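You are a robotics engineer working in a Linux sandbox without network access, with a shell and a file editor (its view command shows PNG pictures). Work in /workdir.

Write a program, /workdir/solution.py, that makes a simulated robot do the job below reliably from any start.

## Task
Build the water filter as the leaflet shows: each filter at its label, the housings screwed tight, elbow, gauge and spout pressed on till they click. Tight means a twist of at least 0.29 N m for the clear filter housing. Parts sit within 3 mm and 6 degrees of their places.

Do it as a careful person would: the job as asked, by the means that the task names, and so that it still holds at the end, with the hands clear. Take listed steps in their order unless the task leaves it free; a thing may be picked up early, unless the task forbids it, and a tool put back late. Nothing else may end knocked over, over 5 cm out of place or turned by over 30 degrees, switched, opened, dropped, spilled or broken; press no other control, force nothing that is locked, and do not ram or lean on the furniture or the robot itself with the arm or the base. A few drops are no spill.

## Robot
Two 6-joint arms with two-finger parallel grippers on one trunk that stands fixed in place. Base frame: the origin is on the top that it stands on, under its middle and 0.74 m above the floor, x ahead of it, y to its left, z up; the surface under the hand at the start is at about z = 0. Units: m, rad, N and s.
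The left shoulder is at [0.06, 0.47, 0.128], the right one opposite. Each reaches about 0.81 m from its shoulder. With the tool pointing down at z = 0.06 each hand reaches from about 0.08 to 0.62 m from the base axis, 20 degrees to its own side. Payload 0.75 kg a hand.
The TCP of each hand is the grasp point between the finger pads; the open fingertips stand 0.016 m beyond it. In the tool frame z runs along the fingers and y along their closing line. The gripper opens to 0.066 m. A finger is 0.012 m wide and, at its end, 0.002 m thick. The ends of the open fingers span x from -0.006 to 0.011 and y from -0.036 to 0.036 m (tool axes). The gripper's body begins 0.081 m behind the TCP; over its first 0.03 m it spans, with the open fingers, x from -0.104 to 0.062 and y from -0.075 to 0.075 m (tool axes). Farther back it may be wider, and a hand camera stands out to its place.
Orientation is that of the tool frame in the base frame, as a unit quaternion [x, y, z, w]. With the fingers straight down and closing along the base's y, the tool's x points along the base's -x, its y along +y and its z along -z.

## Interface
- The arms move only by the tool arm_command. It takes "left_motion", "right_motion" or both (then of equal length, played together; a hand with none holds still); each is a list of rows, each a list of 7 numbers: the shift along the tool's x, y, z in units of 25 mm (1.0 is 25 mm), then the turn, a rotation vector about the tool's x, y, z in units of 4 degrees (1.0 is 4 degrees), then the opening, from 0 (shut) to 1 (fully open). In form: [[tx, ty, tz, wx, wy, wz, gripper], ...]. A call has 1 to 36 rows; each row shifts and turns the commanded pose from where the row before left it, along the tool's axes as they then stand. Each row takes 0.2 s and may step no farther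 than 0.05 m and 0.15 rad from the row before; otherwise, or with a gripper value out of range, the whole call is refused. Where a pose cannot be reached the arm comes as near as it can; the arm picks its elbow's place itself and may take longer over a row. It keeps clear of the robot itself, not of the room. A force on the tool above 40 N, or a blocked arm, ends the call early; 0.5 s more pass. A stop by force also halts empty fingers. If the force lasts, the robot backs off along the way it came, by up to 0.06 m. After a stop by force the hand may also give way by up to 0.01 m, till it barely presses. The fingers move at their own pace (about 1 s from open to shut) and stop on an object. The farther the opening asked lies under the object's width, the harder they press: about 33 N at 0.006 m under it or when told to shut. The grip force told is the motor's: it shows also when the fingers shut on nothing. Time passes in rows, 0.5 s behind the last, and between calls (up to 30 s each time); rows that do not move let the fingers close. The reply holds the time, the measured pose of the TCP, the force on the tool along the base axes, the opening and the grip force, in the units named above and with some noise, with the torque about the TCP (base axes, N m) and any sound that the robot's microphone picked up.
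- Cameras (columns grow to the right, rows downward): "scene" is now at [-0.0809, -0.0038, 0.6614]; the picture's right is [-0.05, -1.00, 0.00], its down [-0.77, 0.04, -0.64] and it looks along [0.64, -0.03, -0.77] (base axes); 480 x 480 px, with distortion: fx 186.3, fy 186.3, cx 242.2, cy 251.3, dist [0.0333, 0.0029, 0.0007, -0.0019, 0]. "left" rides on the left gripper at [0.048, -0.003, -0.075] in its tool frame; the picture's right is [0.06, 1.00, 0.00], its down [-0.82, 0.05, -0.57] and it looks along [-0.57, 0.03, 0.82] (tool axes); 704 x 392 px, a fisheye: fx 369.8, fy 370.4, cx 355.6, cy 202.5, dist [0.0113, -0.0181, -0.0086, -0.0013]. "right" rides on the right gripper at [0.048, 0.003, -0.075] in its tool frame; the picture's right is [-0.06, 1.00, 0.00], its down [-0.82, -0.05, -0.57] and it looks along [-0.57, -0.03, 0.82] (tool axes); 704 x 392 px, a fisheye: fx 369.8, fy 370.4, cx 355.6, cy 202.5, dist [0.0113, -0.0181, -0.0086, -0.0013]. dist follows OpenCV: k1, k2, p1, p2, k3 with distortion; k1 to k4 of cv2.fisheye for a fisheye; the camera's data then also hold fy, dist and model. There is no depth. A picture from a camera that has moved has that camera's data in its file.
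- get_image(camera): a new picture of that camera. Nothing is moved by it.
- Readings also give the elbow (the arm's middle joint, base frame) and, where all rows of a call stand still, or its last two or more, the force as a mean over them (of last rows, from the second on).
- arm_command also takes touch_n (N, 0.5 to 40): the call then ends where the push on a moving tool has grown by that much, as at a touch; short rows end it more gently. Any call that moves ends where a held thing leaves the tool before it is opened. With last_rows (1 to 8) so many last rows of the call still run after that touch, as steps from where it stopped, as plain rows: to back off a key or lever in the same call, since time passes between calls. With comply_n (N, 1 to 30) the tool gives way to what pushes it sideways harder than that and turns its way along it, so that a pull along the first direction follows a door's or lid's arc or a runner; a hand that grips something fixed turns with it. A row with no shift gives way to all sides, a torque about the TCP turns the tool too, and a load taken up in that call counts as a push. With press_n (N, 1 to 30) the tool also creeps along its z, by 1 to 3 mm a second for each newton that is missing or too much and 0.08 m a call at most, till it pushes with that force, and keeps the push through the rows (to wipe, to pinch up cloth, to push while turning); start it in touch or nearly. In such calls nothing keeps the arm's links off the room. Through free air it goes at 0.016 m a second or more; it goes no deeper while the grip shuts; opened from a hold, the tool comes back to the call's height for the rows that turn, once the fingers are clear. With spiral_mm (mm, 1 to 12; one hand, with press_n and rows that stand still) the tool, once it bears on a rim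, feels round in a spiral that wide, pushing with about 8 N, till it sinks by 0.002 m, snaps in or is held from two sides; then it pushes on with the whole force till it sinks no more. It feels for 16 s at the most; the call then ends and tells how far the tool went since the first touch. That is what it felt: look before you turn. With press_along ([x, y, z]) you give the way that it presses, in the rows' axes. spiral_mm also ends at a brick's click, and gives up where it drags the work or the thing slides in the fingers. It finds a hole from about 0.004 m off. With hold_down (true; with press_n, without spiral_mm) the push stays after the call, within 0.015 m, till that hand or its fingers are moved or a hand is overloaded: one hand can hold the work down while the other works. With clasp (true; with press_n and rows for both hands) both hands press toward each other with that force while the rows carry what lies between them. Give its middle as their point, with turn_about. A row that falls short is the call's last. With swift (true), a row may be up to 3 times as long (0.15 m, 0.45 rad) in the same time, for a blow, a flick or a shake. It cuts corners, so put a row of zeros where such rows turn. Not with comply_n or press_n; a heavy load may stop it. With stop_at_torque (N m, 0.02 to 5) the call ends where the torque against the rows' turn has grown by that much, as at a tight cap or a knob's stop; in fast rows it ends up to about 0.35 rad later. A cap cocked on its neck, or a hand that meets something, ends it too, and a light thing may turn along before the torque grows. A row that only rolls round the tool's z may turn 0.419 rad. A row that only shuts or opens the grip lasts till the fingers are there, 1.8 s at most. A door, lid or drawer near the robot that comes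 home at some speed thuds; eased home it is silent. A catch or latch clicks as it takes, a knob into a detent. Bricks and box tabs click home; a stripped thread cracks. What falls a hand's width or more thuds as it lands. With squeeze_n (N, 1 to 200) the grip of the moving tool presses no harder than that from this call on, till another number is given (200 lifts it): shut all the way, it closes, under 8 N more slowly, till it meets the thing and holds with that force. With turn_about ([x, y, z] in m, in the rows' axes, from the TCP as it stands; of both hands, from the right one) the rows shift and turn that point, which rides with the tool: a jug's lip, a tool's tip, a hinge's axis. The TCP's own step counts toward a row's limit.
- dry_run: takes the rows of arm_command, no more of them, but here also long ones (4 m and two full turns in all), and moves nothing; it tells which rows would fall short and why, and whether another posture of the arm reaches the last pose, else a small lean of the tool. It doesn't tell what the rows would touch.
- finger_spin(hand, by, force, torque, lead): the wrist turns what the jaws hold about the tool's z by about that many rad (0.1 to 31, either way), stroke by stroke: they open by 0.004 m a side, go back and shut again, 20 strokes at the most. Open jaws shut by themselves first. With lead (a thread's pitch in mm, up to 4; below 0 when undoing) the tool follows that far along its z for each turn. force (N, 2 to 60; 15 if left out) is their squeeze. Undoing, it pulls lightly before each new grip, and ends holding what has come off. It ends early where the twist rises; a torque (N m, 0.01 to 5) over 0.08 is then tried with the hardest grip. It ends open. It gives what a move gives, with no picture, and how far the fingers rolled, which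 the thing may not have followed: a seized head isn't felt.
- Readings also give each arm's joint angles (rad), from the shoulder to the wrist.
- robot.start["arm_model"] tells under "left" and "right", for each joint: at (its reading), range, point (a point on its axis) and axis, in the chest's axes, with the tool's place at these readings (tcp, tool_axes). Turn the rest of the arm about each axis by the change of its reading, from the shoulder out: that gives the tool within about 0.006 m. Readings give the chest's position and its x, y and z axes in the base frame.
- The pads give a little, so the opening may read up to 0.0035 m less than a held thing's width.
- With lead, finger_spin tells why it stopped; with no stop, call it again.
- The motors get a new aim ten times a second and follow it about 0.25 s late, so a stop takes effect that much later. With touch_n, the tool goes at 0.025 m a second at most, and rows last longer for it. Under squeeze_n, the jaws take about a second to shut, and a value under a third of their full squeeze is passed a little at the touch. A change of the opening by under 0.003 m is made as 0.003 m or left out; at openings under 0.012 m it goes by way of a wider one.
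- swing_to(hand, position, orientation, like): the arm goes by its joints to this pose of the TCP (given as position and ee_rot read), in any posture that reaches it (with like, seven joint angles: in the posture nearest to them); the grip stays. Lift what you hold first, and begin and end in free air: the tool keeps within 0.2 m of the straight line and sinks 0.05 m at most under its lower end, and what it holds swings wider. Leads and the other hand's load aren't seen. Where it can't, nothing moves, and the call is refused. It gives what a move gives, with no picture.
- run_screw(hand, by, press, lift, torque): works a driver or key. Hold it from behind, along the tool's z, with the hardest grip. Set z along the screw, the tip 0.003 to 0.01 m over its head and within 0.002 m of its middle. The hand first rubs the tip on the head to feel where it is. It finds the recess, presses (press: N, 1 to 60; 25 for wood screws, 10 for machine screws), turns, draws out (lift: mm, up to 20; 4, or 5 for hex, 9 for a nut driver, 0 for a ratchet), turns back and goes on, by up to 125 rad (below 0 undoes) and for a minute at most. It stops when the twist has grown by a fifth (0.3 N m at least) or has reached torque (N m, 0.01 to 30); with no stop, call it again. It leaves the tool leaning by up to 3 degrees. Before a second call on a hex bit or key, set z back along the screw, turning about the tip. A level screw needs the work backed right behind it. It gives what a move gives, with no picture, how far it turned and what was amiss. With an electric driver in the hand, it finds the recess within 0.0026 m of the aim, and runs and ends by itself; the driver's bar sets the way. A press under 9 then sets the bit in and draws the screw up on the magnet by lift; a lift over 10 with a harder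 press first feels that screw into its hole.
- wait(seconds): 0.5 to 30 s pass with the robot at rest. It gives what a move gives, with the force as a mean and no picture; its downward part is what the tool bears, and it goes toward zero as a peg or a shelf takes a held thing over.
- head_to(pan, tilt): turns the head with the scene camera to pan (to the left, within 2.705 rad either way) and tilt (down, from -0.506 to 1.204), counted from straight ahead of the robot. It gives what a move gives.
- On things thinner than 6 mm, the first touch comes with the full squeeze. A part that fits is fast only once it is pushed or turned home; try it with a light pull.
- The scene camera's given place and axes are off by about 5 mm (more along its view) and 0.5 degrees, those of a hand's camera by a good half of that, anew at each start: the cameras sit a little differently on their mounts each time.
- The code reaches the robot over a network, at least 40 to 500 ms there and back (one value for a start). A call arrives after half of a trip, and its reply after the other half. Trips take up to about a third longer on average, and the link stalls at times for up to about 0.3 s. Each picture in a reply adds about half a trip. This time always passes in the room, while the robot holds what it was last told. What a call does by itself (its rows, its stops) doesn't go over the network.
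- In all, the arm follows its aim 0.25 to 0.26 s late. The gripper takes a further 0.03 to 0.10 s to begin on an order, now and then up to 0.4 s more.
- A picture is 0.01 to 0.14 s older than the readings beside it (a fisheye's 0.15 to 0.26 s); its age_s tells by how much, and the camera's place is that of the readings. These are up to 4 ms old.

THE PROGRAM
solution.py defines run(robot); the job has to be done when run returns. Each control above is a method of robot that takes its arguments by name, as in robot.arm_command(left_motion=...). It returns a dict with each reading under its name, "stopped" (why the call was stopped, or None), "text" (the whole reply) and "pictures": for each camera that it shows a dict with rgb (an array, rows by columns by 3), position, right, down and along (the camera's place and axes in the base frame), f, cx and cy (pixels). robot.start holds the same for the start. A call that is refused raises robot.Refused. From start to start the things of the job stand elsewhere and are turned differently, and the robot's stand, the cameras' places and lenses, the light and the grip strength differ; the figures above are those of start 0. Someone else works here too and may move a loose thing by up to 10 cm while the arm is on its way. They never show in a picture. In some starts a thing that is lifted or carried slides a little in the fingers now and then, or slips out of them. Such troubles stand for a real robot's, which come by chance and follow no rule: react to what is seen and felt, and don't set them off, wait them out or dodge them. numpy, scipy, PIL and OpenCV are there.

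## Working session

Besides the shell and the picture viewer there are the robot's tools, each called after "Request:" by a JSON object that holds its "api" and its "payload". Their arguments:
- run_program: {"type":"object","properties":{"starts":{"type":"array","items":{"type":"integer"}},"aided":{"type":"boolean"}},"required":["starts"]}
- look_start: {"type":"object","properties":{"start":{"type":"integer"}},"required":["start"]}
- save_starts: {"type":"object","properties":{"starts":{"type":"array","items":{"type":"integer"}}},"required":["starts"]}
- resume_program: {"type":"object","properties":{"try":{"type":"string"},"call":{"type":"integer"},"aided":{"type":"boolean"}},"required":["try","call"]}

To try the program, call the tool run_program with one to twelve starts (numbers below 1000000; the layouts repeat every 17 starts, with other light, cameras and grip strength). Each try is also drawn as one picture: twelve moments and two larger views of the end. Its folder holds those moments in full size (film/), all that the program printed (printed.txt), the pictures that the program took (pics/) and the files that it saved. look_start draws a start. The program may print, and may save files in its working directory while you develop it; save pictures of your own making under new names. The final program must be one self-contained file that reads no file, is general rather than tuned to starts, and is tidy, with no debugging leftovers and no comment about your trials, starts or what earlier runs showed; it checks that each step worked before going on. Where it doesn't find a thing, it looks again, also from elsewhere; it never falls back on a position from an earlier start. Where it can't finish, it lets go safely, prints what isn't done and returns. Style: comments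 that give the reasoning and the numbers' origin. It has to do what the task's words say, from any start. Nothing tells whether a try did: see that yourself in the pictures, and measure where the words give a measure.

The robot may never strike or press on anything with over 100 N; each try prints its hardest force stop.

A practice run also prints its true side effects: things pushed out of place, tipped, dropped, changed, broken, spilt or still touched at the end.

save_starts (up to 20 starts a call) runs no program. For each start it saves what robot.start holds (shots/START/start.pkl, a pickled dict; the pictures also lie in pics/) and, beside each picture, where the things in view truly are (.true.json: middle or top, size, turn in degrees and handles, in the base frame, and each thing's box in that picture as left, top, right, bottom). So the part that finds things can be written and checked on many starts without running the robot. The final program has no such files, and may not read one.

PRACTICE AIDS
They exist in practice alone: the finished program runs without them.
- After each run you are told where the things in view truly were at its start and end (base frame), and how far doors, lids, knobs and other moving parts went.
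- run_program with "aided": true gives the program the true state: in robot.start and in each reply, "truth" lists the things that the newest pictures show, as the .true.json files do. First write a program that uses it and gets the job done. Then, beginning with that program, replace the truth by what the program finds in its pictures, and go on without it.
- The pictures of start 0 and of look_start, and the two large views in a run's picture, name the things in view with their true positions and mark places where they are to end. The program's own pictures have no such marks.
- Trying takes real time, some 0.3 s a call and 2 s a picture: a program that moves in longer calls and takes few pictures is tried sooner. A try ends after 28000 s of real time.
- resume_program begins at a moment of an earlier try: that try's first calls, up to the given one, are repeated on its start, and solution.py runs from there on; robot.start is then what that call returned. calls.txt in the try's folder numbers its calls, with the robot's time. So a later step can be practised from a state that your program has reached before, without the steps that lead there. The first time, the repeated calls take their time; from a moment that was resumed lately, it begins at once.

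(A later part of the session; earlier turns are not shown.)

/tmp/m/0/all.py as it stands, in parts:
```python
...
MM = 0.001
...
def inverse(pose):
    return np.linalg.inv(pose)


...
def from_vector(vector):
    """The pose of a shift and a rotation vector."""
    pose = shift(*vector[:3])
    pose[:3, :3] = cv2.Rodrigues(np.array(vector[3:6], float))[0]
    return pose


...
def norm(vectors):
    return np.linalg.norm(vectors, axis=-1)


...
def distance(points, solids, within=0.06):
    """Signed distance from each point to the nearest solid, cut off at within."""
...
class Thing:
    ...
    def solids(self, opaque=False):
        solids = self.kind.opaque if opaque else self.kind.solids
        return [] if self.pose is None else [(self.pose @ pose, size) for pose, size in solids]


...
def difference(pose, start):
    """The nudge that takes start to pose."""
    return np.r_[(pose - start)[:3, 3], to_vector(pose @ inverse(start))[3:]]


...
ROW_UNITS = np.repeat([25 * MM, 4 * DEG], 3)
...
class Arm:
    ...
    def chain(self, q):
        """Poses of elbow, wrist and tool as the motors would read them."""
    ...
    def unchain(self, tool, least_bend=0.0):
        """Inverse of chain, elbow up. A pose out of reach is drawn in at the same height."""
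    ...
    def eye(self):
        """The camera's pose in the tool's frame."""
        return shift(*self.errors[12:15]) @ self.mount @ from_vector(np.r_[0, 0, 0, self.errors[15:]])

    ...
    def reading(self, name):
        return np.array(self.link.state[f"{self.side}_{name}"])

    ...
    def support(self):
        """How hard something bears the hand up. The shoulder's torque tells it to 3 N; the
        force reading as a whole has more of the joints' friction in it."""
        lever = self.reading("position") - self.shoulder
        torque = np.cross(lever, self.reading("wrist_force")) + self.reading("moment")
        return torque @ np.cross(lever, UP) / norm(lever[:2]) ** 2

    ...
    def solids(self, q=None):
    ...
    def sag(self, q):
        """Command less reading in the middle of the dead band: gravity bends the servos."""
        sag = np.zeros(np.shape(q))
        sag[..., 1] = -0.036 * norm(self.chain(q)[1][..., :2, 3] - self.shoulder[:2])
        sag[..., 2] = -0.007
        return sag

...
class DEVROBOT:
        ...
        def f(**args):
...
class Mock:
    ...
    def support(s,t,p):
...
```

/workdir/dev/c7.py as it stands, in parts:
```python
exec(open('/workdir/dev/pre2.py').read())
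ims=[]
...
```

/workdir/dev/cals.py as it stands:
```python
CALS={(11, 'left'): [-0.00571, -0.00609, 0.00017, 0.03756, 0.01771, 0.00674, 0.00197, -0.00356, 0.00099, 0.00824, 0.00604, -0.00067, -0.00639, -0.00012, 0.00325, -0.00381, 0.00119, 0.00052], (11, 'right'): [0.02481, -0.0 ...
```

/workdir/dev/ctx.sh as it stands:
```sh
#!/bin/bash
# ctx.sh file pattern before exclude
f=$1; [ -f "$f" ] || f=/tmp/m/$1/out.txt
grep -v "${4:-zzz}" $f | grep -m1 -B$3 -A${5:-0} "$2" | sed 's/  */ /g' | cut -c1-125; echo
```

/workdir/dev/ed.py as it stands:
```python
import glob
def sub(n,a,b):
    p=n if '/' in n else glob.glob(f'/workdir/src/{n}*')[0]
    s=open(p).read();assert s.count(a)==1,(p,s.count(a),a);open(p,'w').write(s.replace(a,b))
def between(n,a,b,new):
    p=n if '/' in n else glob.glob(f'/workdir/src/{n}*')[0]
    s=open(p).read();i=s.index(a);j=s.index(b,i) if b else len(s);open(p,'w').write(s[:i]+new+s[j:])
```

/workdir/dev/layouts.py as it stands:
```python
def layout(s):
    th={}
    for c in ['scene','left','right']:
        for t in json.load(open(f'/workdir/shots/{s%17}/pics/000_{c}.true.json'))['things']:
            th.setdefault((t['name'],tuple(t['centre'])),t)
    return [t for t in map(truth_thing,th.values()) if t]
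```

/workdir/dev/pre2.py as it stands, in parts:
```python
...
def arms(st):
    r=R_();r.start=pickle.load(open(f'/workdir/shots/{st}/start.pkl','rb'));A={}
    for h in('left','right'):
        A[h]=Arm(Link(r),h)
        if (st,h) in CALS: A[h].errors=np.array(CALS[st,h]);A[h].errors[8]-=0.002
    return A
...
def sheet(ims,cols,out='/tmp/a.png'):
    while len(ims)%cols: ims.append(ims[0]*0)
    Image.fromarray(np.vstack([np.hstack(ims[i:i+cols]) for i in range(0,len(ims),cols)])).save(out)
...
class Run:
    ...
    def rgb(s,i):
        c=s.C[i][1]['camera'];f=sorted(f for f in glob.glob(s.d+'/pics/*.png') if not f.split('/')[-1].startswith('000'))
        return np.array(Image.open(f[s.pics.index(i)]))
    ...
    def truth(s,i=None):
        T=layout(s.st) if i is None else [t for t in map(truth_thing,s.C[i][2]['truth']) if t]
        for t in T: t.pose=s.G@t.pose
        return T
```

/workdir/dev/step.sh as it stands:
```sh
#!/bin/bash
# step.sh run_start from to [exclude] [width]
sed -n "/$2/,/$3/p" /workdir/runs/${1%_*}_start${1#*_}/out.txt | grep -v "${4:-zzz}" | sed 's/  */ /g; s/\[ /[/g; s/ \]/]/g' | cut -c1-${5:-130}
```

```bash
cd /workdir && dev/step.sh 019_3 "STEP housing 2 0" "STEP housing 2 2" "register\|creep\|face"; echo; dev/ctx.sh runs/019_start3/out.txt "TROUBLE the gauge" 5 "creep\|register" 6;  dev/step.sh 019_6 "STEP housing 2 0" "STEP housing 3" "register\|creep\|face"
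```

```text
[409 567s] STEP housing 2 0
[409 567s] plan housing left grip 2 1 turn 1 [2.2 inf]
[411 572s] inspect 1 housing 0.79 at [216.9 346.4 4.5] lean 0.1 ERR [-1.1 -0. 0.5]
[416 579s] gripped gap 53.8 29.7 [0.4 -1. 0.4]
[421 588s] inspect 2 onbase housing 0.41 at [2.1 0.4 175.5] lean 1.0 ERR [0.3 0.4 26.5]
[426 595s] >> arm_command {} ['stopped in row 1 (left hand): the held thing left the tool; the commanded pose is now the measured 
[426 595s] TROUBLE the left arm was stopped: stopped in row 1 (left hand): the held thing left the tool; the commanded pose is now
[426 595s] STEP housing 2 1
[437 616s] search housing 0.14 at [349.7 2.9 1.8] lean 0.2 ERR [31.1 39.9 -45.2]
[443 632s] search housing 0.15 at [338.5 14. 6.9] lean 1.2 ERR [17.6 -39. -31.1]
[449 648s] search housing 0.19 at [343.5 70.9 -1.2] lean 0.2 ERR [22.6 17.9 -39.2]
[449 648s] TROUBLE the housing wasn't found
[449 648s] STEP housing 2 2

[728 1169s] check elbow [ 0. -0.3 0.7] askew 1.1
[728 1169s] STEP gauge 0
[728 1169s] plan gauge right grip 3 2 turn 5 [inf 5.3]
[730 1177s] inspect 1 gauge 0.25 at [ 297.6 -429.1 3.4] lean 0.5 yaw -86.8 ERR [-24.8 -54.1 -0.6] -0.6
[730 1177s] inspect 1 gauge 0.20 at [ 296.7 -425.3 4.5] lean 0.5 yaw -78.7 ERR [-25.7 -50.3 0.5] 7.5
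[730 1177s] TROUBLE the gauge isn't where it should be
[730 1177s] STEP gauge 1
[731 1181s] face right [280. 68. 1.] cost 10.4
[733 1184s] face right [ 0. 68. 1.] cost 10.8
[735 1188s] face right [100. 68. 1.] cost 10.7
[737 1192s] search gauge 0.39 at [ 322.5 -373.2 1.8] lean 0.5 yaw -86.7 ERR [ 0.1 1.8 -2.2] -0.5
[737 1192s] plan gauge right grip 3 23 turn 8 [inf 7.5]

[415 519s] STEP housing 2 0
[415 519s] plan housing left grip 1 22 turn 7 [2.1 inf]
[417 523s] inspect 1 housing 0.58 at [282.5 395.4 2.] lean 0.4 ERR [-4. 0. -2.]
[422 529s] gripped gap 54.1 32.7 [-2.3 1.2 2.]
[427 536s] inspect 2 onbase housing 0.70 at [-0.9 -1.4 171.2] lean 1.2 ERR [-1.1 -2.1 0.2] tilt 1
[436 543s] inspect 2 onbase housing 0.69 at [0.6 0.7 157.3] lean 0.3 ERR [0.4 -1.5 0.3] tilt 1
[436 543s] station 157 miss [0.1 -0.9 0.4]
[444 553s] inspect 2 onbase housing 0.77 at [-0.3 0.2 55.4] lean 0.9 ERR [0.2 0.2 0.4] tilt 1
[444 553s] station 56 miss [0.4 0.1 -0.6]
[450 559s] plan turn housing left grip 0 16 stroke -330 of -1080 [2.7 3.1]
[454 567s] inspect 2 onbase housing 0.78 at [0.2 0.2 46.7] lean 0.2 ERR [0. -0.6 -0.3]
[458 572s] gripped gap 54.2 32.6 [4.3 -7.3 8.7]
[460 578s] stroke 5.8 [-0.3 -0.1 -2.9] [-0.7 -1.1 4.9] [4. 0. 4.]
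[467 597s] stroke 11.5 [-1.7 0.8 -7.4] [1.7 -3.4 10.8] [23. 4. 8.]
[476 618s] stroke 17.3 [-1.1 0.2 -7.9] [-0.9 3. 2.1] [-8. 2. 5.]
[485 630s] >> arm_command {'stop_at_torque': 0.15} ['stopped in row 8 (left hand): the torque grew by the amount asked; the comman
[485 630s] stroke 23.0 [-0.3 -1. -12.4] [0.2 -1.5 2.] [18. -11. -5.]
[487 632s] wring [-57. -16. 8.] 0.08
[488 633s] wring [-58. -13. 7.] 0.08
[489 635s] wring [-5. -14. 5.] 0.08
[490 636s] wring [43. 5. 8.] 0.08
[491 637s] wring [48. 5. 7.] 0.08
[492 638s] wring [51. 5. 8.] 0.08
[493 639s] wring [49. 12. 6.] 0.08
[494 640s] wring [49. 8. 10.] 0.10
[495 642s] wring [52. 11. 5.] 0.10
[496 643s] wring [-60. -14. 6.] 0.10
[497 644s] wring [53. 4. 8.] 0.10
[498 645s] wring [52. 10. 10.] 0.10
[499 646s] wring [54. 10. 3.] 0.10
[500 648s] wring [-24. -9. 9.] 0.10
[501 649s] wring [-61. -15. 1.] 0.10
[502 650s] wring [47. 11. 3.] 0.10
[508 654s] inspect 2 onbase housing 0.80 at [0.6 -0.1 38.3] lean 0.2 ERR [0.4 -0.9 0.3]
[508 654s] check housing [0.6 -0.1 0.3] askew 0.2
[508 654s] TROUBLE the housing isn't tight
[508 654s] STEP housing 2 1
[508 654s] plan turn housing left grip 0 14 stroke -300 of -1080 [2.8 2.9]
[512 665s] inspect 2 onbase housing 0.73 at [0.7 -0.2 38.3] lean 0.4 ERR [0.5 -0.9 0.3]
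[516 670s] gripped gap 54.1 32.9 [4.9 -7.5 -0.5]
[518 672s] >> arm_command {'stop_at_torque': 0.15} ['stopped in row 4 (left hand): the torque grew by the amount asked; the comman
[518 672s] stroke 5.2 [0.1 0.4 -1.8] [2.4 -5.3 3.1] [19. 6. -37.]
[520 675s] wring [-16. -16. -15.] 0.15
[521 676s] wring [-13. -8. -5.] 0.15
[522 677s] wring [-6. -3. 10.] 0.15
[523 678s] wring [-39. -38. 14.] 0.15
[524 680s] wring [-29. -23. 28.] 0.28
[525 681s] wring [-36. -35. 34.] 0.34
[526 682s] wring [-36. -31. 49.] 0.49
[527 683s] wring [-24. -27. 57.] 0.57
[533 688s] inspect 2 onbase housing 0.79 at [0.8 -0.2 38.5] lean 0.4 ERR [0.6 -0.9 0.5]
[533 688s] check housing [0.8 -0.2 0.5] askew 0.4
[533 688s] STEP housing 3 0
```

```bash
cd /workdir && dev/step.sh 019_6 "STEP elbow 0" "STEP elbow 1" "register\|face" | tail -22; echo; dev/step.sh 019_6 "STEP elbow 1" "STEP gauge 1" "register\|face" | grep -B6 TROUBLE; dev/step.sh 019_6 "STEP spout 0" "STEP spout 1" "register\|face\|creep"; dev/step.sh 019_6 "STEP spout 1" "END" "register\|face\|creep\|gripped" | cut -c1-110 | sed 's/inspect 2 onbase//'
```

```text
[660 878s] creep [-1.1 -1.4 -0.7] sup -0.7 bend 0.94 [-12.7 0.7]
[660 878s] creep [-1.1 -1.4 7.3] sup -0.7 bend 0.94 [-12.7 0.7]
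[661 879s] creep [-2.3 -1.2 4.9] sup 3.0 bend 0.94 [13.7 2.2]
[662 880s] creep [-2.2 -1.4 2.3] sup 7.4 bend 0.95 [13.7 -3.]
[666 885s] plan elbow left grip 0 0 turn 0 [1.5 inf]
[669 895s] inspect 1 elbow 0.64 at [198.1 40.1 2.5] lean 0.5 yaw 29.6 ERR [-0.2 -0.2 2.5] -0.4
[672 899s] creep [-0.1 0.4 -0.2] sup 2.4 bend 1.38 [9.1 5.]
[673 900s] gripped gap 16.5 32.7 [0.9 -0.7 7.3]
[678 914s] inspect 2 onbase elbow 0.75 at [-168.3 17.9 59.9] lean 0.4 yaw 1.5 ERR [0.7 -1.1 0.9] -0.5 tilt 1
[678 914s] creep [-1.3 -1.2 7.8] sup 2.3 bend 0.76 [11.8 5.]
[679 915s] creep [0.6 -0.3 0.7] sup 2.5 bend 0.78 [12.4 5.]
[680 916s] creep [0.1 0.2 -2.6] sup 1.3 bend 0.79 [-10.3 -0.4]
[681 917s] creep [-1.2 1.4 -2.1] sup -3.6 bend 0.79 [-13.9 -5.]
[682 918s] creep [0.5 0.3 -0.6] sup -1.3 bend 0.78 [-13.9 -3.5]
[684 918s] inspect 2 onbase elbow 0.75 at [-171. 17.8 51.7] lean 0.5 yaw 0.1 ERR [0.1 -1.7 0.7] 0.1 tilt 1
[684 918s] station 52 miss [0.5 0.8 -0.3]
[684 918s] creep [0.5 0.8 8.7] sup -1.3 bend 0.78 [-13.9 -3.5]
[685 919s] creep [0.7 0.3 6.5] sup 0.4 bend 0.78 [13.8 5.]
[686 920s] creep [0.7 0.3 6.4] sup 3.9 bend 0.78 [13.9 5.]
[687 920s] creep [0.7 0.3 6.3] sup 9.4 bend 0.78 [13.9 5.]
[688 921s] TROUBLE the elbow caught on an edge
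[688 921s] STEP elbow 1

[712 941s] inspect 2 onbase elbow 0.61 at [-170.1 18.1 50.8] lean 0.2 yaw -30.2 ERR [0.6 -1.6 -0.2] -0.2
[712 941s] station 52 miss [0.1 0. -1.2]
[712 941s] creep [0.1 0. 7.8] sup -0.9 bend 0.80 [12.4 -5.]
[713 942s] creep [-0.5 0.2 5.3] sup 2.1 bend 0.81 [-12.1 5.]
[714 943s] creep [-0.6 -0.4 4.5] sup 0.4 bend 0.82 [-12.8 5.]
[715 944s] creep [-0.5 -0.5 4.5] sup 12.2 bend 0.83 [13.8 -1.6]
[716 945s] TROUBLE the elbow caught on an edge
--
[722 953s] creep [-0. -0.1 -0.9] sup 1.3 bend 0.80 [13.5 2.4]
[724 953s] inspect 2 onbase elbow 0.71 at [-170.1 18.3 51.3] lean 0.3 yaw 0.4 ERR [-0.4 -1.1 1.3] 0.4 tilt 1
[724 953s] station 52 miss [0.3 -0.1 -0.7]
[724 953s] creep [0.2 -0.1 8.3] sup 1.3 bend 0.80 [13.5 2.4]
[725 954s] creep [0.3 -0.7 5.4] sup 4.0 bend 0.81 [13.9 3.]
[726 955s] creep [0.2 -0.6 5.3] sup 9.0 bend 0.80 [13.8 5.]
[727 956s] TROUBLE the elbow caught on an edge
--
[845 1093s] station 52 miss [0.5 0.6 0.3]
[845 1093s] creep [0.4 0.6 9.3] sup -0.8 bend 1.12 [-12.6 5.]
[846 1094s] creep [2.9 0.3 9.3] sup 1.0 bend 1.13 [12.6 1.7]
[847 1095s] creep [1.6 0.8 6.1] sup -0.7 bend 1.11 [12.6 -5.]
[848 1096s] creep [1.5 0.8 6.] sup 2.9 bend 1.12 [-11.5 5.]
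[849 1097s] creep [1.8 -0.6 5.7] sup 8.8 bend 1.13 [5.8 5.]
[850 1098s] TROUBLE the gauge caught on an edge
[897 1153s] STEP spout 0
[897 1153s] plan spout right grip 0 -8 turn 0 [inf 2.1]
[899 1160s] inspect 1 spout 0.77 at [453.4 -367.4 1.4] lean 2.7 yaw 60.7 ERR [1.7 -1.3 -3.6] -31.3 tilt 4
[910 1171s] gripped gap 7.9 33.0 [0.7 1.6 2.7]
[916 1185s] inspect 2 onbase spout 0.69 at [167.9 -1.2 67.] lean 0.9 yaw -0.2 ERR [0.8 -1.4 2.4] -33.2 tilt 2
[922 1189s] inspect 2 onbase spout 0.77 at [169.1 -1.5 52.1] lean 0.4 yaw -0.7 ERR [-1. -3.5 3.] -32.7 tilt 1
[922 1189s] station 52 miss [-0.4 1.7 0.1]
[925 1190s] inspect 2 onbase spout 0.67 at [170.5 0.2 52.2] lean 0.3 yaw 0.0 ERR [-1.7 -5.3 2.1] -32.0 tilt 1
[925 1190s] station 52 miss [-0.3 -0.5 0.2]
[941 1204s] inspect 2 onbase spout 0.52 at [169.6 -1.1 37.3] lean 4.3 yaw -6.6 ERR [0.1 -2.1 1.7] -40.6 tilt 5
[941 1204s] plan turn spout right grip 0 -6 stroke 7 of 7 [11. 3.5]
[945 1208s] inspect 2 onbase spout 0.53 at [169.3 0.3 36.7] lean 5.1 yaw -5.4 ERR [-0.2 -0.7 1.1] -39.4 tilt 5
[950 1215s] gripped gap 7.9 32.9 [1.2 -0.3 3.1]
[953 1216s] inspect 2 onbase spout 0.65 at [169.2 0.5 36.9] lean 5.9 yaw 2.7 ERR [-0.7 -0.3 1.2] -38.3 tilt 5
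[956 1217s] inspect 2 onbase spout 0.59 at [168.7 0.9 36.5] lean 5.5 yaw 2.5 ERR [-1.7 0.7 1.5] -35.5 tilt 4
[959 1219s] inspect 2 onbase spout 0.50 at [168.4 0.5 35.8] lean 5.4 yaw -1.3 ERR [-1.7 0.9 0.8] -37.3 tilt 4
[960 1220s] press 6 [0.1 0.2 -0.5] [1.8 -0.5 10.5]
[961 1222s] press 9 [0.1 0.3 -0.6] [-0.5 -1.8 14.5]
[962 1223s] press 12 [0.2 0.3 -0.9] [-1.5 -2.2 20.9]
[963 1224s] >> arm_command {} ['heard: snap'] 
[963 1224s] press 15 [3.3 -0.2 -2.] [-0.1 -2.5 20.8]
[969 1229s] inspect 2 onbase spout 0.48 at [171. 2.4 31.1] lean 3.3 yaw -8.4 ERR [1.2 2.4 -2.4] -44.4
[969 1229s] check spout [1. 2.4 -2.9] askew 8.4
[969 1229s] TROUBLE the spout has clicked, but doesn't look straight
[969 1229s] STEP spout 1
[969 1229s] STEP spout 1
[969 1229s] plan turn spout right grip 0 -14 stroke 8 of 8 [11.9 4.4]
[971 1240s] >> arm_command {} ['heard: pop'] 
[974 1241s]  spout 0.63 at [170.2 1.3 35.5] lean 5.7 yaw -7.0 ERR [1.4 0.9 -0.2] -35.0 tilt 5
[981 1247s]  spout 0.58 at [170.3 2.2 35.3] lean 4.9 yaw -5.8 ERR [1.7 1.6 -0.1] -30.8 tilt 3
[983 1247s]  spout 0.64 at [171.3 1.6 35.3] lean 3.8 yaw -6.1 ERR [2.7 1. 0.] -31.1 tilt 3
[985 1247s]  spout 0.68 at [170.6 0.8 35.2] lean 3.5 yaw -7.5 ERR [2. 0.2 -0.1] -32.5 tilt 3
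[987 1247s]  spout 0.73 at [171.2 1.5 35.3] lean 3.4 yaw -8.3 ERR [2.6 0.9 0.] -33.3 tilt 3
[992 1252s]  spout 0.59 at [171. 1.1 34.3] lean 5.5 yaw -9.7 ERR [5.2 1.4 -2.4] -35.7 tilt 5
[992 1252s] check spout [1. 1.1 0.3] askew 9.7
[992 1252s] TROUBLE the spout has clicked, but doesn't look straight
[992 1252s] STEP spout 2
[992 1252s] plan turn spout right grip 0 -12 stroke 10 of 10 [11.4 4.1]
[996 1256s]  spout 0.60 at [168.6 1. 35.7] lean 5.6 yaw -7.8 ERR [3.5 0.5 -1.] -33.8 tilt 5
[1006 1265s]  spout 0.61 at [169.5 1.3 35.6] lean 5.8 yaw -4.3 ERR [3.7 1.6 -0.] -30.3 tilt 5
[1008 1265s]  spout 0.55 at [170.5 1.2 35.6] lean 5.6 yaw -2.5 ERR [4.6 1.5 -0.] -28.5 tilt 5
[1010 1265s]  spout 0.52 at [170.4 1.1 35.9] lean 5.8 yaw -0.6 ERR [4.6 1.4 0.2] -26.6 tilt 5
[1016 1272s]  spout 0.57 at [168.5 1.3 36.1] lean 6.3 yaw 0.6 ERR [2.7 1.6 0.5] -25.4 tilt 5
[1016 1272s] check spout [-1.5 1.3 2.1] askew 6.3
[1018 1280s] END 0
```

```bash
cd /workdir && grep -h "search spout\|search elbow\|search gauge" runs/019_start*/out.txt | sed 's/  */ /g'; cat > dev/v1.py <<'EOF'
exec(open('/workdir/dev/pre2.py').read())
r=Run(sys.argv[1],int(sys.argv[2]));ids=[int(a) for a in sys.argv[3:]]
print([(i,r.C[i][1]['camera'][0]) for i in r.pics if min(abs(i-j) for j in ids)<6])
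ims=[]
for i in ids:
    i=max(p for p in r.pics if p<=i);im=np.ascontiguousarray(r.rgb(i)[::-1,::-1,:3]);cv2.putText(im,'%d %s'%(i,r.C[i][1]['camera']),(5,20),0,0.6,(255,255,0),2);ims.append(im)
sheet(ims,2)
EOF
python3 dev/v1.py 019 6 36 38 40 899 940 941
```

```text
[35 69s] search spout 0.53 at [ 464. -426.7 1. ] lean 3.5 yaw 98.7 ERR [ 3.5 -1.9 -3.3] 0.7 tilt 3
[35 69s] search gauge 0.43 at [ 374.1 -434.4 3. ] lean 1.1 yaw -81.6 ERR [ 3. -1.7 -1. ] 0.4
[35 69s] search elbow 0.37 at [ 309.3 -451.6 3.2] lean 0.5 yaw -80.7 ERR [ 2.1 -2. -0.8] 1.3
[35 73s] search spout 0.47 at [ 428.3 -364.6 1.4] lean 2.8 yaw 88.3 ERR [ 0.1 -1.2 -2.9] -1.5 tilt 3
[35 73s] search gauge 0.44 at [ 337.2 -358.3 2.7] lean 0.3 yaw -91.0 ERR [-0.9 -1.1 -1.3] -0.9
[35 73s] search elbow 0.37 at [ 271.9 -364. 3.9] lean 1.4 yaw -87.6 ERR [-1.1 0.1 -0.1] 2.5
[35 78s] search spout 0.47 at [ 390.6 -428.5 2.3] lean 3.0 yaw 93.4 ERR [-0.8 0.6 -2. ] 0.6 tilt 3
[35 78s] search gauge 0.47 at [ 299. -427.7 3.2] lean 0.5 yaw -87.7 ERR [-1.2 1.2 -0.8] -0.5
[35 78s] search elbow 0.26 at [ 234.4 -437.8 4.3] lean 1.0 yaw -85.8 ERR [-1.2 0.9 0.3] 1.4
[41 94s] search elbow 0.35 at [ 235. -439. 3.] lean 0.4 yaw -85.0 ERR [-0.7 -0.3 -1. ] 2.2
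[737 1192s] search gauge 0.39 at [ 322.5 -373.2 1.8] lean 0.5 yaw -86.7 ERR [ 0.1 1.8 -2.2] -0.5
[35 71s] search spout 0.46 at [ 455.4 -367.3 1.9] lean 3.3 yaw 92.8 ERR [ 2.1 -1.2 -2.4] 0.8 tilt 3
[35 71s] search gauge 0.45 at [ 363.8 -365.3 2.5] lean 0.4 yaw -87.4 ERR [ 1.6 -0.6 -1.5] 0.6
[35 71s] search elbow 0.21 at [ 299.2 -372.8 5.8] lean 0.6 yaw -54.0 ERR [1.7 0.9 1.8] 34.1
[41 86s] search elbow 0.39 at [ 298. -375.7 2.2] lean 1.1 yaw -87.9 ERR [ 0.5 -2. -1.8] 0.2
[(31, 'r'), (33, 'r'), (35, 'r'), (37, 'r'), (39, 'r'), (41, 'r'), (44, 'l'), (896, 'l'), (897, 'r'), (899, 'r'), (940, 'r'), (941, 'l'), (944, 'r'), (945, 'l')]
```

View /tmp/a.png

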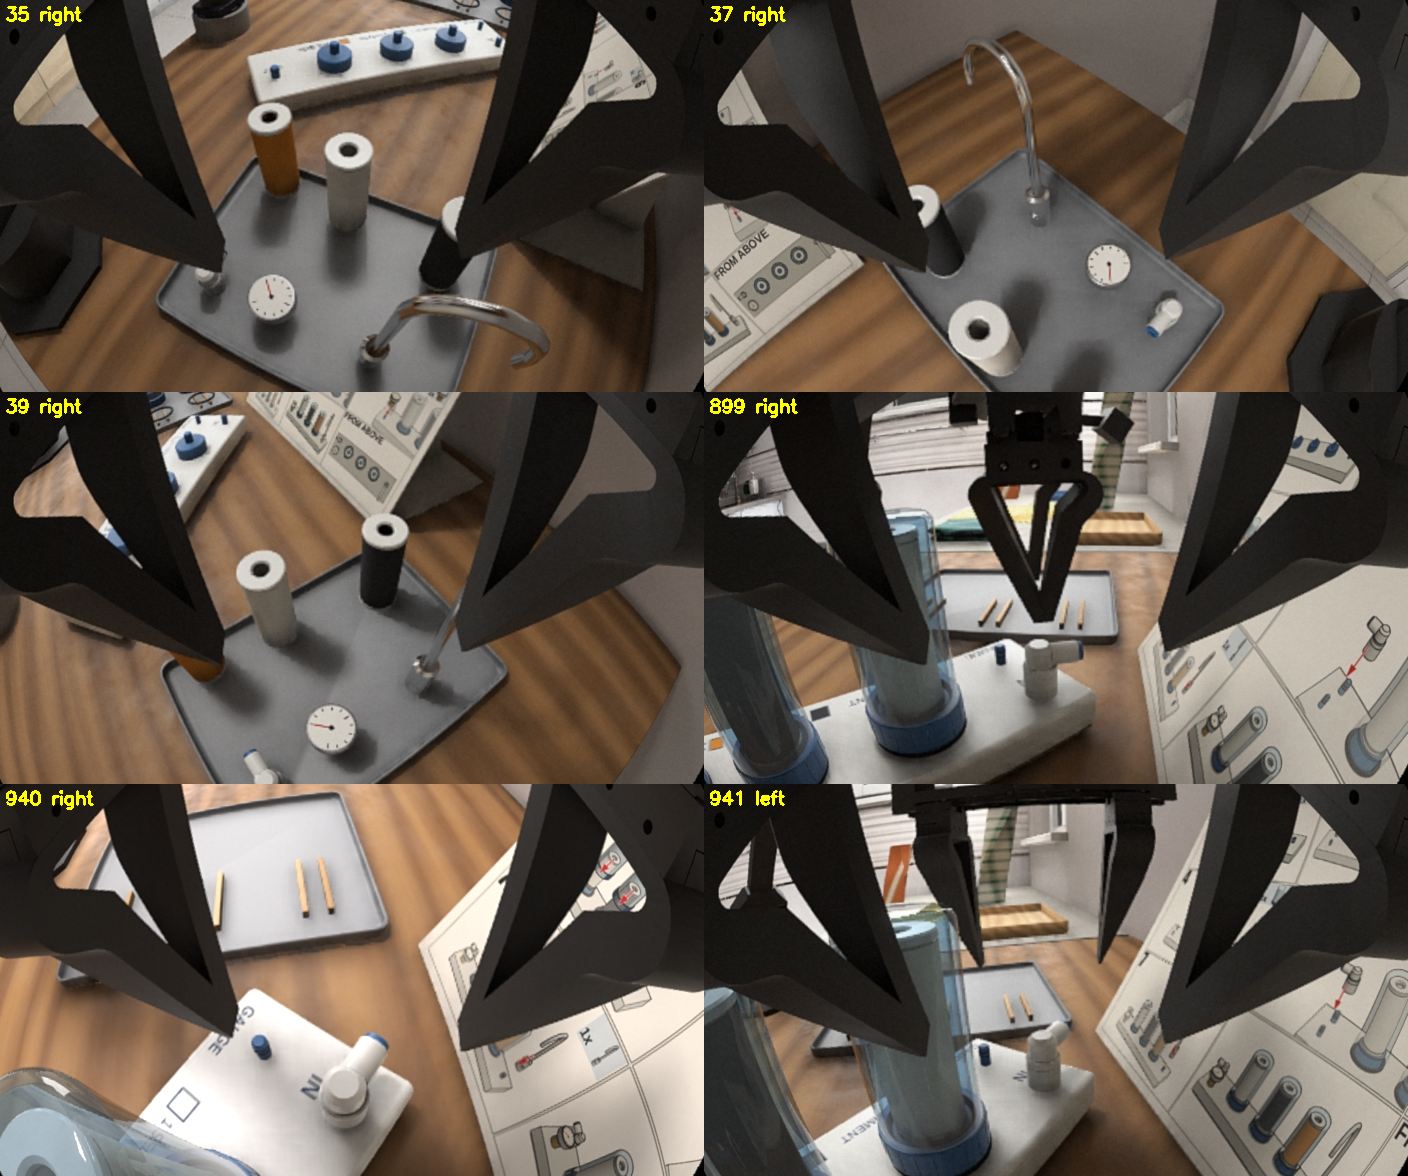

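```bash
cd /workdir && ls runs/019_start6/pics | grep png | sort -n | sed -n '4,7p;$p' && python3 - <<'EOF'
exec(open('dev/ed.py').read())
sub('dev/pre2.py',"f=sorted(f for f in glob.glob(s.d+'/pics/*.png') if not f.split('/')[-1].startswith('000'))","f=sorted((f for f in glob.glob(s.d+'/pics/*.png') if not f.split('/')[-1].startswith('000')),key=lambda f:int(f.split('/')[-1].split('_')[0]))")
EOF
cat > dev/j1.py <<'EOF'
exec(open('/workdir/dev/pre2.py').read())
def trace(r,h):
    a=r.w.arms[h=='right'];a.link.state=dict(r.C[0][2]);cmd=a.chain(a.q+a.sag(a.q))[-1];out=[];E=a.errors
    for i,c in enumerate(r.C):
        if c[0]!='arm_command' or not isinstance(c[2],dict): continue
        a.link.state.update(c[2]);rows=c[1].get(h+'_motion')
        if not rows: continue
        for row in rows: cmd=cmd@from_vector(np.array(row[:6])*ROW_UNITS)
        q=a.q;T=a.chain(q)[-1]
        if c[2]['stopped']: cmd=T
        J=np.array([difference(a.chain(q+1e-5*e)[-1],T)/1e-5 for e in np.eye(6)])
        out.append(dict(i=i,q=q,c=a.unchain(cmd),tau=J@np.r_[a.reading('wrist_force'),a.reading('moment')],n=len(rows),T=T,C=cmd,stop=bool(c[2]['stopped']),sag=a.sag(q),sup=a.support(),rows=np.array(rows),bend=q[2]-a.crook))
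    return out
if __name__=='__main__':
    r=Run(sys.argv[1],int(sys.argv[2]));O=trace(r,sys.argv[3]);np.set_printoptions(precision=1,formatter={'float':lambda x:'%5.1f'%x})
    for p,o in zip(O,O[1:]):
        if int(sys.argv[4])<=o['i']<=int(sys.argv[5]): k=[0,1,2,4];print(o['i'],o['n'],'dc',(o['c']-p['c'])[k]*1000,'dq',(o['q']-p['q'])[k]*1000,'c-q',(o['c']-o['q']-o['sag'])[k]*1000,'tau',o['tau'][k]*10)
EOF
python3 dev/j1.py 019 0 left 66 90
```

```text
004_scene.png
006_left.png
009_left.png
011_left.png
1074_left.png
67 2 dc [-14.6  49.9 -84.7  75.3] dq [-12.2  45.6 -72.0  69.4] c-q [ -3.1  21.1 -26.3  12.6] tau [ -1.1   8.4  22.9  18.8]
68 1 dc [ -2.4   0.8  -0.1  -2.2] dq [ -3.2   7.6 -15.2   9.6] c-q [ -2.4  14.3 -11.3   0.8] tau [ -1.5   9.7  23.2  18.8]
69 1 dc [  2.3 -29.2  16.2 -10.8] dq [ -0.9   4.2  -4.0  -1.2] c-q [  0.7 -19.1   8.9  -8.9] tau [  3.8  -6.5 -22.4 -19.8]
70 1 dc [  1.8 -11.2  19.0  -9.0] dq [  0.2  -5.1  11.6  -4.5] c-q [  2.4 -25.3  16.3 -13.3] tau [  2.9  -9.0 -28.7 -25.0]
71 1 dc [  1.4  -6.1   7.4  -4.4] dq [ -0.0  -5.3   9.5  -8.2] c-q [  3.8 -26.1  14.3  -9.6] tau [  3.7  -8.8 -26.0 -22.6]
72 1 dc [  1.5  -1.1  -9.6   5.0] dq [  1.4  -9.0   8.2  -9.3] c-q [  3.9 -18.2  -3.6   4.7] tau [ -0.6  -5.0 -21.0 -19.0]
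73 1 dc [ -0.1  28.4  -9.8  12.7] dq [  1.3  -0.5  -2.9  12.4] c-q [  2.6  10.8 -10.5   5.1] tau [ -0.8  -8.9  -4.5  -0.0]
74 1 dc [ -3.6   8.6  -7.4   0.6] dq [  0.7  11.1 -12.2   5.2] c-q [ -1.7   8.3  -5.7   0.5] tau [ -2.9   8.8  22.0  17.7]
77 1 dc [ -0.6   6.1   8.0  -4.5] dq [ -0.2   1.7   4.0  -4.7] c-q [ -2.0  12.7  -1.7   0.8] tau [  5.1  -8.3  -4.5   0.3]
78 1 dc [ -0.6   2.5   6.3  -6.8] dq [  0.1   2.9  -0.2  -3.7] c-q [ -2.7  12.3   4.8  -2.4] tau [ -2.8 -11.6  -8.9  -2.4]
79 1 dc [ -0.5   4.2   2.5  -3.7] dq [ -0.5  13.0   1.2  -0.2] c-q [ -2.7   3.6   6.0  -5.9] tau [ -5.0  11.6  23.8  18.3]
80 1 dc [  6.2 -34.0  18.6 -15.4] dq [  0.8  -3.9  12.7 -11.8] c-q [  2.7 -26.5  11.8  -9.6] tau [ -2.8  -7.2 -23.4 -20.5]
81 2 dc [  1.1 -11.1   7.1  -4.2] dq [  0.1 -18.2  14.4 -13.2] c-q [  3.7 -19.6   4.5  -0.6] tau [  8.4 -11.3 -31.5 -26.1]
82 1 dc [  0.2  32.2 -16.5  11.9] dq [  2.6   0.8  -3.9  10.1] c-q [  1.2  11.9  -8.1   1.2] tau [  1.0   6.5  17.6  14.5]
83 1 dc [ -2.6   1.8  14.8 -10.1] dq [  0.4   5.1  -4.6   2.5] c-q [ -1.7   8.6  11.3 -11.3] tau [  5.9 -15.0  -8.8  -0.6]
84 3 dc [ -4.6  11.9  13.9 -24.0] dq [ -4.3   8.6  20.5 -33.1] c-q [ -2.0  12.0   4.7  -2.2] tau [ -1.8 -21.3 -15.4  -4.1]
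85 1 dc [ -0.2  -6.4  -9.8   8.7] dq [  0.6   1.4  -2.3   2.9] c-q [ -2.8   4.1  -2.8   3.7] tau [  4.3   2.0   5.1   3.6]
86 1 dc [ -0.8 -22.3  -3.8   6.1] dq [ -1.4   0.6  -5.5  11.0] c-q [ -2.2 -18.8  -1.0  -1.2] tau [  8.0  -7.7 -26.4 -22.3]
87 1 dc [  1.7  -2.4  10.0  -5.2] dq [ -0.4  -5.8  10.6 -10.8] c-q [ -0.1 -15.4  -1.6   4.4] tau [  3.4  -7.8 -24.5 -20.2]
88 1 dc [  2.1  28.6  -9.6   5.5] dq [  0.3   4.4  -8.9   8.5] c-q [  1.8   8.8  -2.4   1.5] tau [  3.2   4.1  17.1  14.8]
89 1 dc [  0.8 -15.3   1.6  -5.1] dq [ -0.4   1.7  -3.4   2.7] c-q [  3.0  -8.1   2.7  -6.3] tau [  0.3   7.9   9.2   6.0]
90 1 dc [  1.2 -13.4   8.2  -5.5] dq [  0.3   1.6  -1.2  -3.3] c-q [  3.9 -23.1  12.1  -8.5] tau [ -3.2 -13.0 -28.8 -22.1]
```

```bash
cd /workdir && cat > dev/j2.py <<'EOF'
__name__='x';exec(open('/workdir/dev/j1.py').read())
Z=[];S=[]
for st in(0,3,6,11):
  r=Run('019',st)
  for h in('left','right'):
    O=trace(r,h);a=r.w.arms[h=='right']
    for o in O:
        g=o['q'][2]-0.007-o['tau'][2]/410;o['e']=-(g-o['c'][2])*0.3*np.sin(o['bend']/2)*1000   # radial excess mm
        o['r']=norm(a.chain(o['c'])[1][:3,3]-a.shoulder)*1000
    for pp,p,o in zip(O,O[1:],O[2:]):
        if o['stop'] or p['stop'] or abs(o['sup'])>4 or abs(p['sup'])>4: continue
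        if not o['rows'][:,:6].any() and o['rows'][0,6]==1 and p['rows'][0,6]>0: Z.append((o['bend'],o['e']-p['e'],*(o['q']-p['q'])[:3]*1000,p['r']-pp['r'],not p['rows'][-1,:6].any()))
        elif o['n']==1 and p['n']==1 and o['rows'][:,:6].any(): S.append((o['bend'],o['e']-p['e'],o['r']-p['r'],p['r']-pp['r'],p['e']-pp['e']))
Z=np.array(Z);S=np.array(S)
print(Z[np.argsort(Z[:,0])][:16])
for lo,hi in((0,.5),(.5,.7),(.7,1),(1,1.4),(1.4,3)):
    s=S[(S[:,0]>lo)&(S[:,0]<hi)]
    if len(s)>5: print(lo,hi,len(s),'std de',s[:,1].std().round(2),'coef',np.linalg.lstsq(s[:,2:],s[:,1],rcond=None)[0],np.histogram(s[:,1],np.arange(-1.5,1.6,.2))[0])
EOF
python3 dev/j2.py; python3 - <<'EOF'
import pickle
C=pickle.load(open('/workdir/runs/019_start0/calls.pkl','rb'));print(C[79][2]['text']);print(C[79][1])
EOF
sed -n 80,82p runs/019_start0/calls.txt | cut -c1-300
```

```text
[[  0.22  -0.7   -0.09   0.93  17.26  18.81   0.  ]
 [  0.28   0.22   0.17   3.1   -6.2   18.6    0.  ]
 [  0.31   0.39  -0.05   3.99  -8.14  19.44   0.  ]
 [  0.34   0.02   0.     0.26  -0.84  18.71   0.  ]
 [  0.43   0.91   0.23  10.3  -15.68  22.7    0.  ]
 [  0.48  -0.49  -0.     0.    -0.    13.92   0.  ]
 [  0.49  -0.71   0.19   3.88   0.53  17.51   0.  ]
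 [  0.51   0.97  -0.83   1.68 -12.3    3.63   0.  ]
 [  0.52  -0.14   0.03  -1.38   1.72  20.11   0.  ]
 [  0.55   0.27  -0.07  -1.72   1.84  -4.71   0.  ]
 [  0.59  -0.52   0.04  -3.6    1.42   4.64   0.  ]
 [  0.67  -0.29   0.33  -1.69   2.87  -5.41   0.  ]
 [  0.68  -0.6   -0.55  -7.89  -0.31   6.62   0.  ]
 [  0.7   -0.3   -0.13  -2.29  -0.51   0.99   0.  ]
 [  0.72  -0.16  -0.03  -4.18   0.    12.18   0.  ]
 [  0.74   0.29   0.09   0.75  -1.93  20.9    0.  ]]
0 0.5 18 std de 1.03 coef [-0.42  0.5  -0.5 ] [1 0 0 1 0 2 1 1 1 1 3 2 0 1 1]
0.5 0.7 106 std de 0.81 coef [-0.17  0.11 -0.34] [ 1  4  6  4  4  7 13 11 11  8  5 11  7  7  2]
0.7 1 281 std de 0.78 coef [-0.17  0.15 -0.15] [ 1  5 14 23 24 23 30 28 22 24 17 21 20  8  5]
1 1.4 246 std de 0.76 coef [-0.23  0.1  -0.12] [ 5  5 15 16 19 23 27 27 28 17 13 18  8  7  4]
1.4 3 134 std de 1.12 coef [-0.22  0.24  0.32] [ 2  5  7 13 10 12  7 13 10  5  5  5  4  6  3]
time: 128.1
left_position: [0.3883, -0.0271, 0.0761]
left_ee_rot: [0.576, 0.812, -0.054, 0.076]
left_wrist_force: [-6.0, 7.6, -1.3]
left_moment: [-0.13, -0.02, -0.01]
left_finger_gap: 0.0044
left_gripper_force: 33.2
left_joint angles: [0.97, 0.82, 0.0, 0.805, 0.049, 1.335, -0.271]
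left_elbow: [0.2067, 0.2549, 0.2891]
right_position: [0.2655, -0.0798, 0.146]
right_ee_rot: [-0.16, 0.936, 0.041, 0.311]
right_wrist_force: [0.4, -0.4, 1.3]
right_moment: [-0.13, 0.04, -0.09]
right_finger_gap: 0.066
right_gripper_force: 0.1
right_joint angles: [1.318, 0.099, 0.0, 1.861, -0.681, 0.934, 1.325]
right_elbow: [0.0818, -0.384, 0.4209]
left joints allow a turn about the tool's z of: [2.793, -3.316]
chest position: [-0.0001, -0.0001, 0.128]
chest axes: [[1.0, 0.0, 0.0], [0.0, 1.0, 0.0], [0.0, 0.0, 1.0]]
head pan, tilt: [-0.047, 0.873]
{'left_motion': [[0.025011999999999996, -0.0013880000000000001, 0.124996, -0.007333859777674537, 0.045547279923924794, 0.014094761760218252, 0.0]]}
80 128.9 s arm_command
81 129.9 s arm_command
82 130.6 s arm_command
```

```bash
cd /workdir && cat > dev/h1.py <<'EOF'
# in-hand motion of held things: reports jumps
exec(open('/workdir/dev/pre2.py').read());np.set_printoptions(precision=1)
for d in sorted(glob.glob(f'/workdir/runs/{sys.argv[1]}_start*')):
    st=int(d.split('start')[1])
    try: r=Run(sys.argv[1],st)
    except Exception: continue
    last={}
    for i,c in enumerate(r.C):
        if c[0]!='arm_command' or not isinstance(c[2],dict): continue
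        r.w.link.state.update(c[2])
        for a in r.w.arms:
            if a.reading('gripper_force')<8 and a.side not in last: continue
            T=a.tool;ts=[t for t in r.truth(i) if hasattr(t.kind,'grips')]
            if a.side in last: ts=[t for t in ts if t.name==last[a.side][0]]
            else: ts=[t for t in ts if np.abs(t.kind.widths-a.reading('finger_gap')).min()<0.004 and distance(T[:3,3],t.solids())<0.02]
            if not ts: continue
            t=min(ts,key=lambda t:distance(T[:3,3],t.solids(),1.0));H=inverse(T)@t.pose
            if a.side in last:
                n,H0,tl,i0=last[a.side];dd=T[:3,:3]@(H-H0)[:3,3]/MM
                opened=c[1].get(a.side+'_motion',[[0]*7])[-1][6]>0
                if (norm(dd)>3.5 or c[2]['stopped'] and 'left the' in c[2]['stopped']) and not opened: print(st,'call',i0,'->',i,'rows',len(c[1].get(a.side+'_motion',[])),n,'moved',dd,'at',t.place/MM,'tilt',tl,t.tilt,'gap %.1f'%(a.reading('finger_gap')/MM),a.reading('gripper_force'),(c[2]['stopped'] or '')[:60])
                if opened: del last[a.side];continue
            last[a.side]=t.name,H,t.tilt,i
EOF
python3 dev/h1.py 019;  dev/step.sh 019_3 "STEP housing 2 0" "STEP housing 2 1" "register" | tail -9; python3 dev/v1.py 019 3 420 421
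```

```text
0 call 63 -> 64 rows 23 ring moved [ 0.4 -2.8 -2.4] at [368.2 -33.7  77. ] tilt 1 3 gap 4.4 33.1 
0 call 127 -> 128 rows 21 ring moved [-2.2 -1.7 -2.1] at [293.2 -86.7  82. ] tilt 3 8 gap 3.9 32.8 
0 call 162 -> 163 rows 29 ring moved [ 2.5  0.3 -2.4] at [ 217.2 -139.7   80. ] tilt 2 2 gap 4.7 32.3 
0 call 381 -> 382 rows 33 housing moved [ 3.5 -5.7 -4.1] at [368.2 -38.7 157. ] tilt 0 0 gap 53.8 33.2 
0 call 448 -> 449 rows 15 housing moved [3.4 0.7 3.3] at [366.2 -33.7  42. ] tilt 0 0 gap 54.6 18.9 
0 call 470 -> 471 rows 15 housing moved [1.6 3.1 1.3] at [366.2 -33.7  38. ] tilt 0 0 gap 54.1 18.1 stopped in row 10 (right hand): the torque grew by the amoun
0 call 496 -> 497 rows 34 housing moved [ 3.  -4.  -3.5] at [294.2 -89.7 164. ] tilt 0 2 gap 53.8 33.1 
0 call 608 -> 609 rows 15 housing moved [5.7 4.7 1.5] at [292.2 -84.7  38. ] tilt 0 0 gap 53.8 19.4 stopped in row 11 (right hand): the torque grew by the amoun
0 call 633 -> 634 rows 34 housing moved [ 3.1 -2.9 -8.1] at [ 218.2 -139.7  149. ] tilt 0 1 gap 53.8 32.4 
0 call 634 -> 637 rows 3 housing moved [-2.   5.1  0.2] at [ 219.2 -134.7  156. ] tilt 1 4 gap 53.8 31.6 
0 call 915 -> 916 rows 16 gauge moved [  0.2  -1.5 -10.5] at [414.2  40.3  51. ] tilt 1 1 gap 38.5 32.6 
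0 call 1024 -> 1025 rows 3 spout moved [-1.3  3.4  0.1] at [ 152.  -181.6   33.5] tilt 4 0 gap 8.1 33.4 
11 call 285 -> 286 rows 18 housing moved [-2.2  3.3 -0.7] at [240.  103.1 165. ] tilt 0 1 gap 53.9 32.5 
11 call 347 -> 348 rows 16 housing moved [ 6.5 -0.6  1.2] at [241.  102.1  38. ] tilt 0 0 gap 54.0 18.9 stopped in row 8 (left hand): the torque grew by the amount 
11 call 377 -> 378 rows 16 housing moved [-3.4  2.3 -1.2] at [282.9  23.  169. ] tilt 0 0 gap 53.7 32.9 
11 call 562 -> 563 rows 16 housing moved [-1.6  6.6  0.6] at [327.8 -56.1  38. ] tilt 0 0 gap 53.9 17.2 stopped in row 9 (right hand): the torque grew by the amount
11 call 618 -> 619 rows 19 elbow moved [3.5 0.9 1.2] at [219.9 180.   60. ] tilt 0 0 gap 16.5 33.3 
11 call 755 -> 756 rows 36 spout moved [21.9 25.7 11.6] at [ 383.  -122.6  100.2] tilt 4 12 gap 7.9 32.8 
11 call 756 -> 757 rows 5 spout moved [-20.5 -23.3 -16.6] at [ 368.8 -127.3   64.1] tilt 12 1 gap 7.9 33.0 
11 call 770 -> 771 rows 1 spout moved [2.6 3.9 1. ] at [ 371.3 -119.8   44.3] tilt 1 3 gap 7.9 32.8 
11 call 797 -> 798 rows 3 spout moved [0.1 2.4 3. ] at [ 365.6 -122.4   35.3] tilt 2 3 gap 7.9 32.8 
11 call 798 -> 799 rows 3 spout moved [-2.  -3.6 -0.4] at [ 366.2 -126.6   33.5] tilt 3 0 gap 7.9 33.3 
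3 call 400 -> 401 rows 15 housing moved [ 2.8 -4.1  0.7] at [320.9  53.   38. ] tilt 0 0 gap 54.1 17.5 stopped in row 10 (left hand): the torque grew by the amount
3 call 416 -> 417 rows 4 housing moved [  0.1   0.5 -21.9] at [216.  349.4   6. ] tilt 0 1 gap 53.6 29.8 
3 call 425 -> 426 rows 1 housing moved [  0.4  -1.7 -82.8] at [318.6 -37.   47. ] tilt 1 0 gap 0.0 20.7 stopped in row 1 (left hand): the held thing left the tool; 
3 call 598 -> 599 rows 23 housing moved [2.1 2.1 2. ] at [ 317.3 -127.    45. ] tilt 0 0 gap 54.2 17.1 
3 call 614 -> 615 rows 23 housing moved [3.5 1.2 1.1] at [ 317.3 -127.    42. ] tilt 0 0 gap 54.1 17.8 
3 call 621 -> 622 rows 23 housing moved [0.7 1.3 3.8] at [ 317.3 -127.    41. ] tilt 0 0 gap 54.1 16.5 
3 call 629 -> 630 rows 23 housing moved [3.2 1.2 2. ] at [ 317.3 -127.    40. ] tilt 0 0 gap 54.4 17.0 
6 call 397 -> 398 rows 15 housing moved [ 1.9 -5.5  0.8] at [390.4  65.3  38. ] tilt 0 1 gap 53.8 17.6 stopped in row 10 (left hand): the torque grew by the amount
6 call 424 -> 425 rows 18 housing moved [-3.1  0.7 -3.1] at [327.4   1.3 171. ] tilt 1 1 gap 54.1 32.5 
6 call 912 -> 913 rows 36 spout moved [3.3 2.3 0.6] at [ 211.  -118.4   65.7] tilt 3 2 gap 7.9 33.0 
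[421 588s] inspect 2 onbase housing 0.41 at [2.1 0.4 175.5] lean 1.0 ERR [0.3 0.4 26.5]
[421 588s] creep [0.4 -2.1 18.5] sup -0.5 bend 0.73 [4. -5.]
[422 590s] creep [0.5 0.7 -7.5] sup 0.1 bend 0.83 [-11.9 5.]
[423 591s] creep [-0.2 0.9 -1.1] sup -3.0 bend 0.82 [-12. 2.6]
[424 592s] creep [0.1 -0.6 4.3] sup -0.4 bend 0.82 [-9.6 5.]
[425 594s] creep [-0.3 -1. 1.2] sup 1.5 bend 0.82 [11.8 1.8]
[426 595s] >> arm_command {} ['stopped in row 1 (left hand): the held thing left the tool; the commanded pose is now the measured 
[426 595s] TROUBLE the left arm was stopped: stopped in row 1 (left hand): the held thing left the tool; the commanded pose is now
[426 595s] STEP housing 2 1
[(420, 'l'), (421, 'r')]
```

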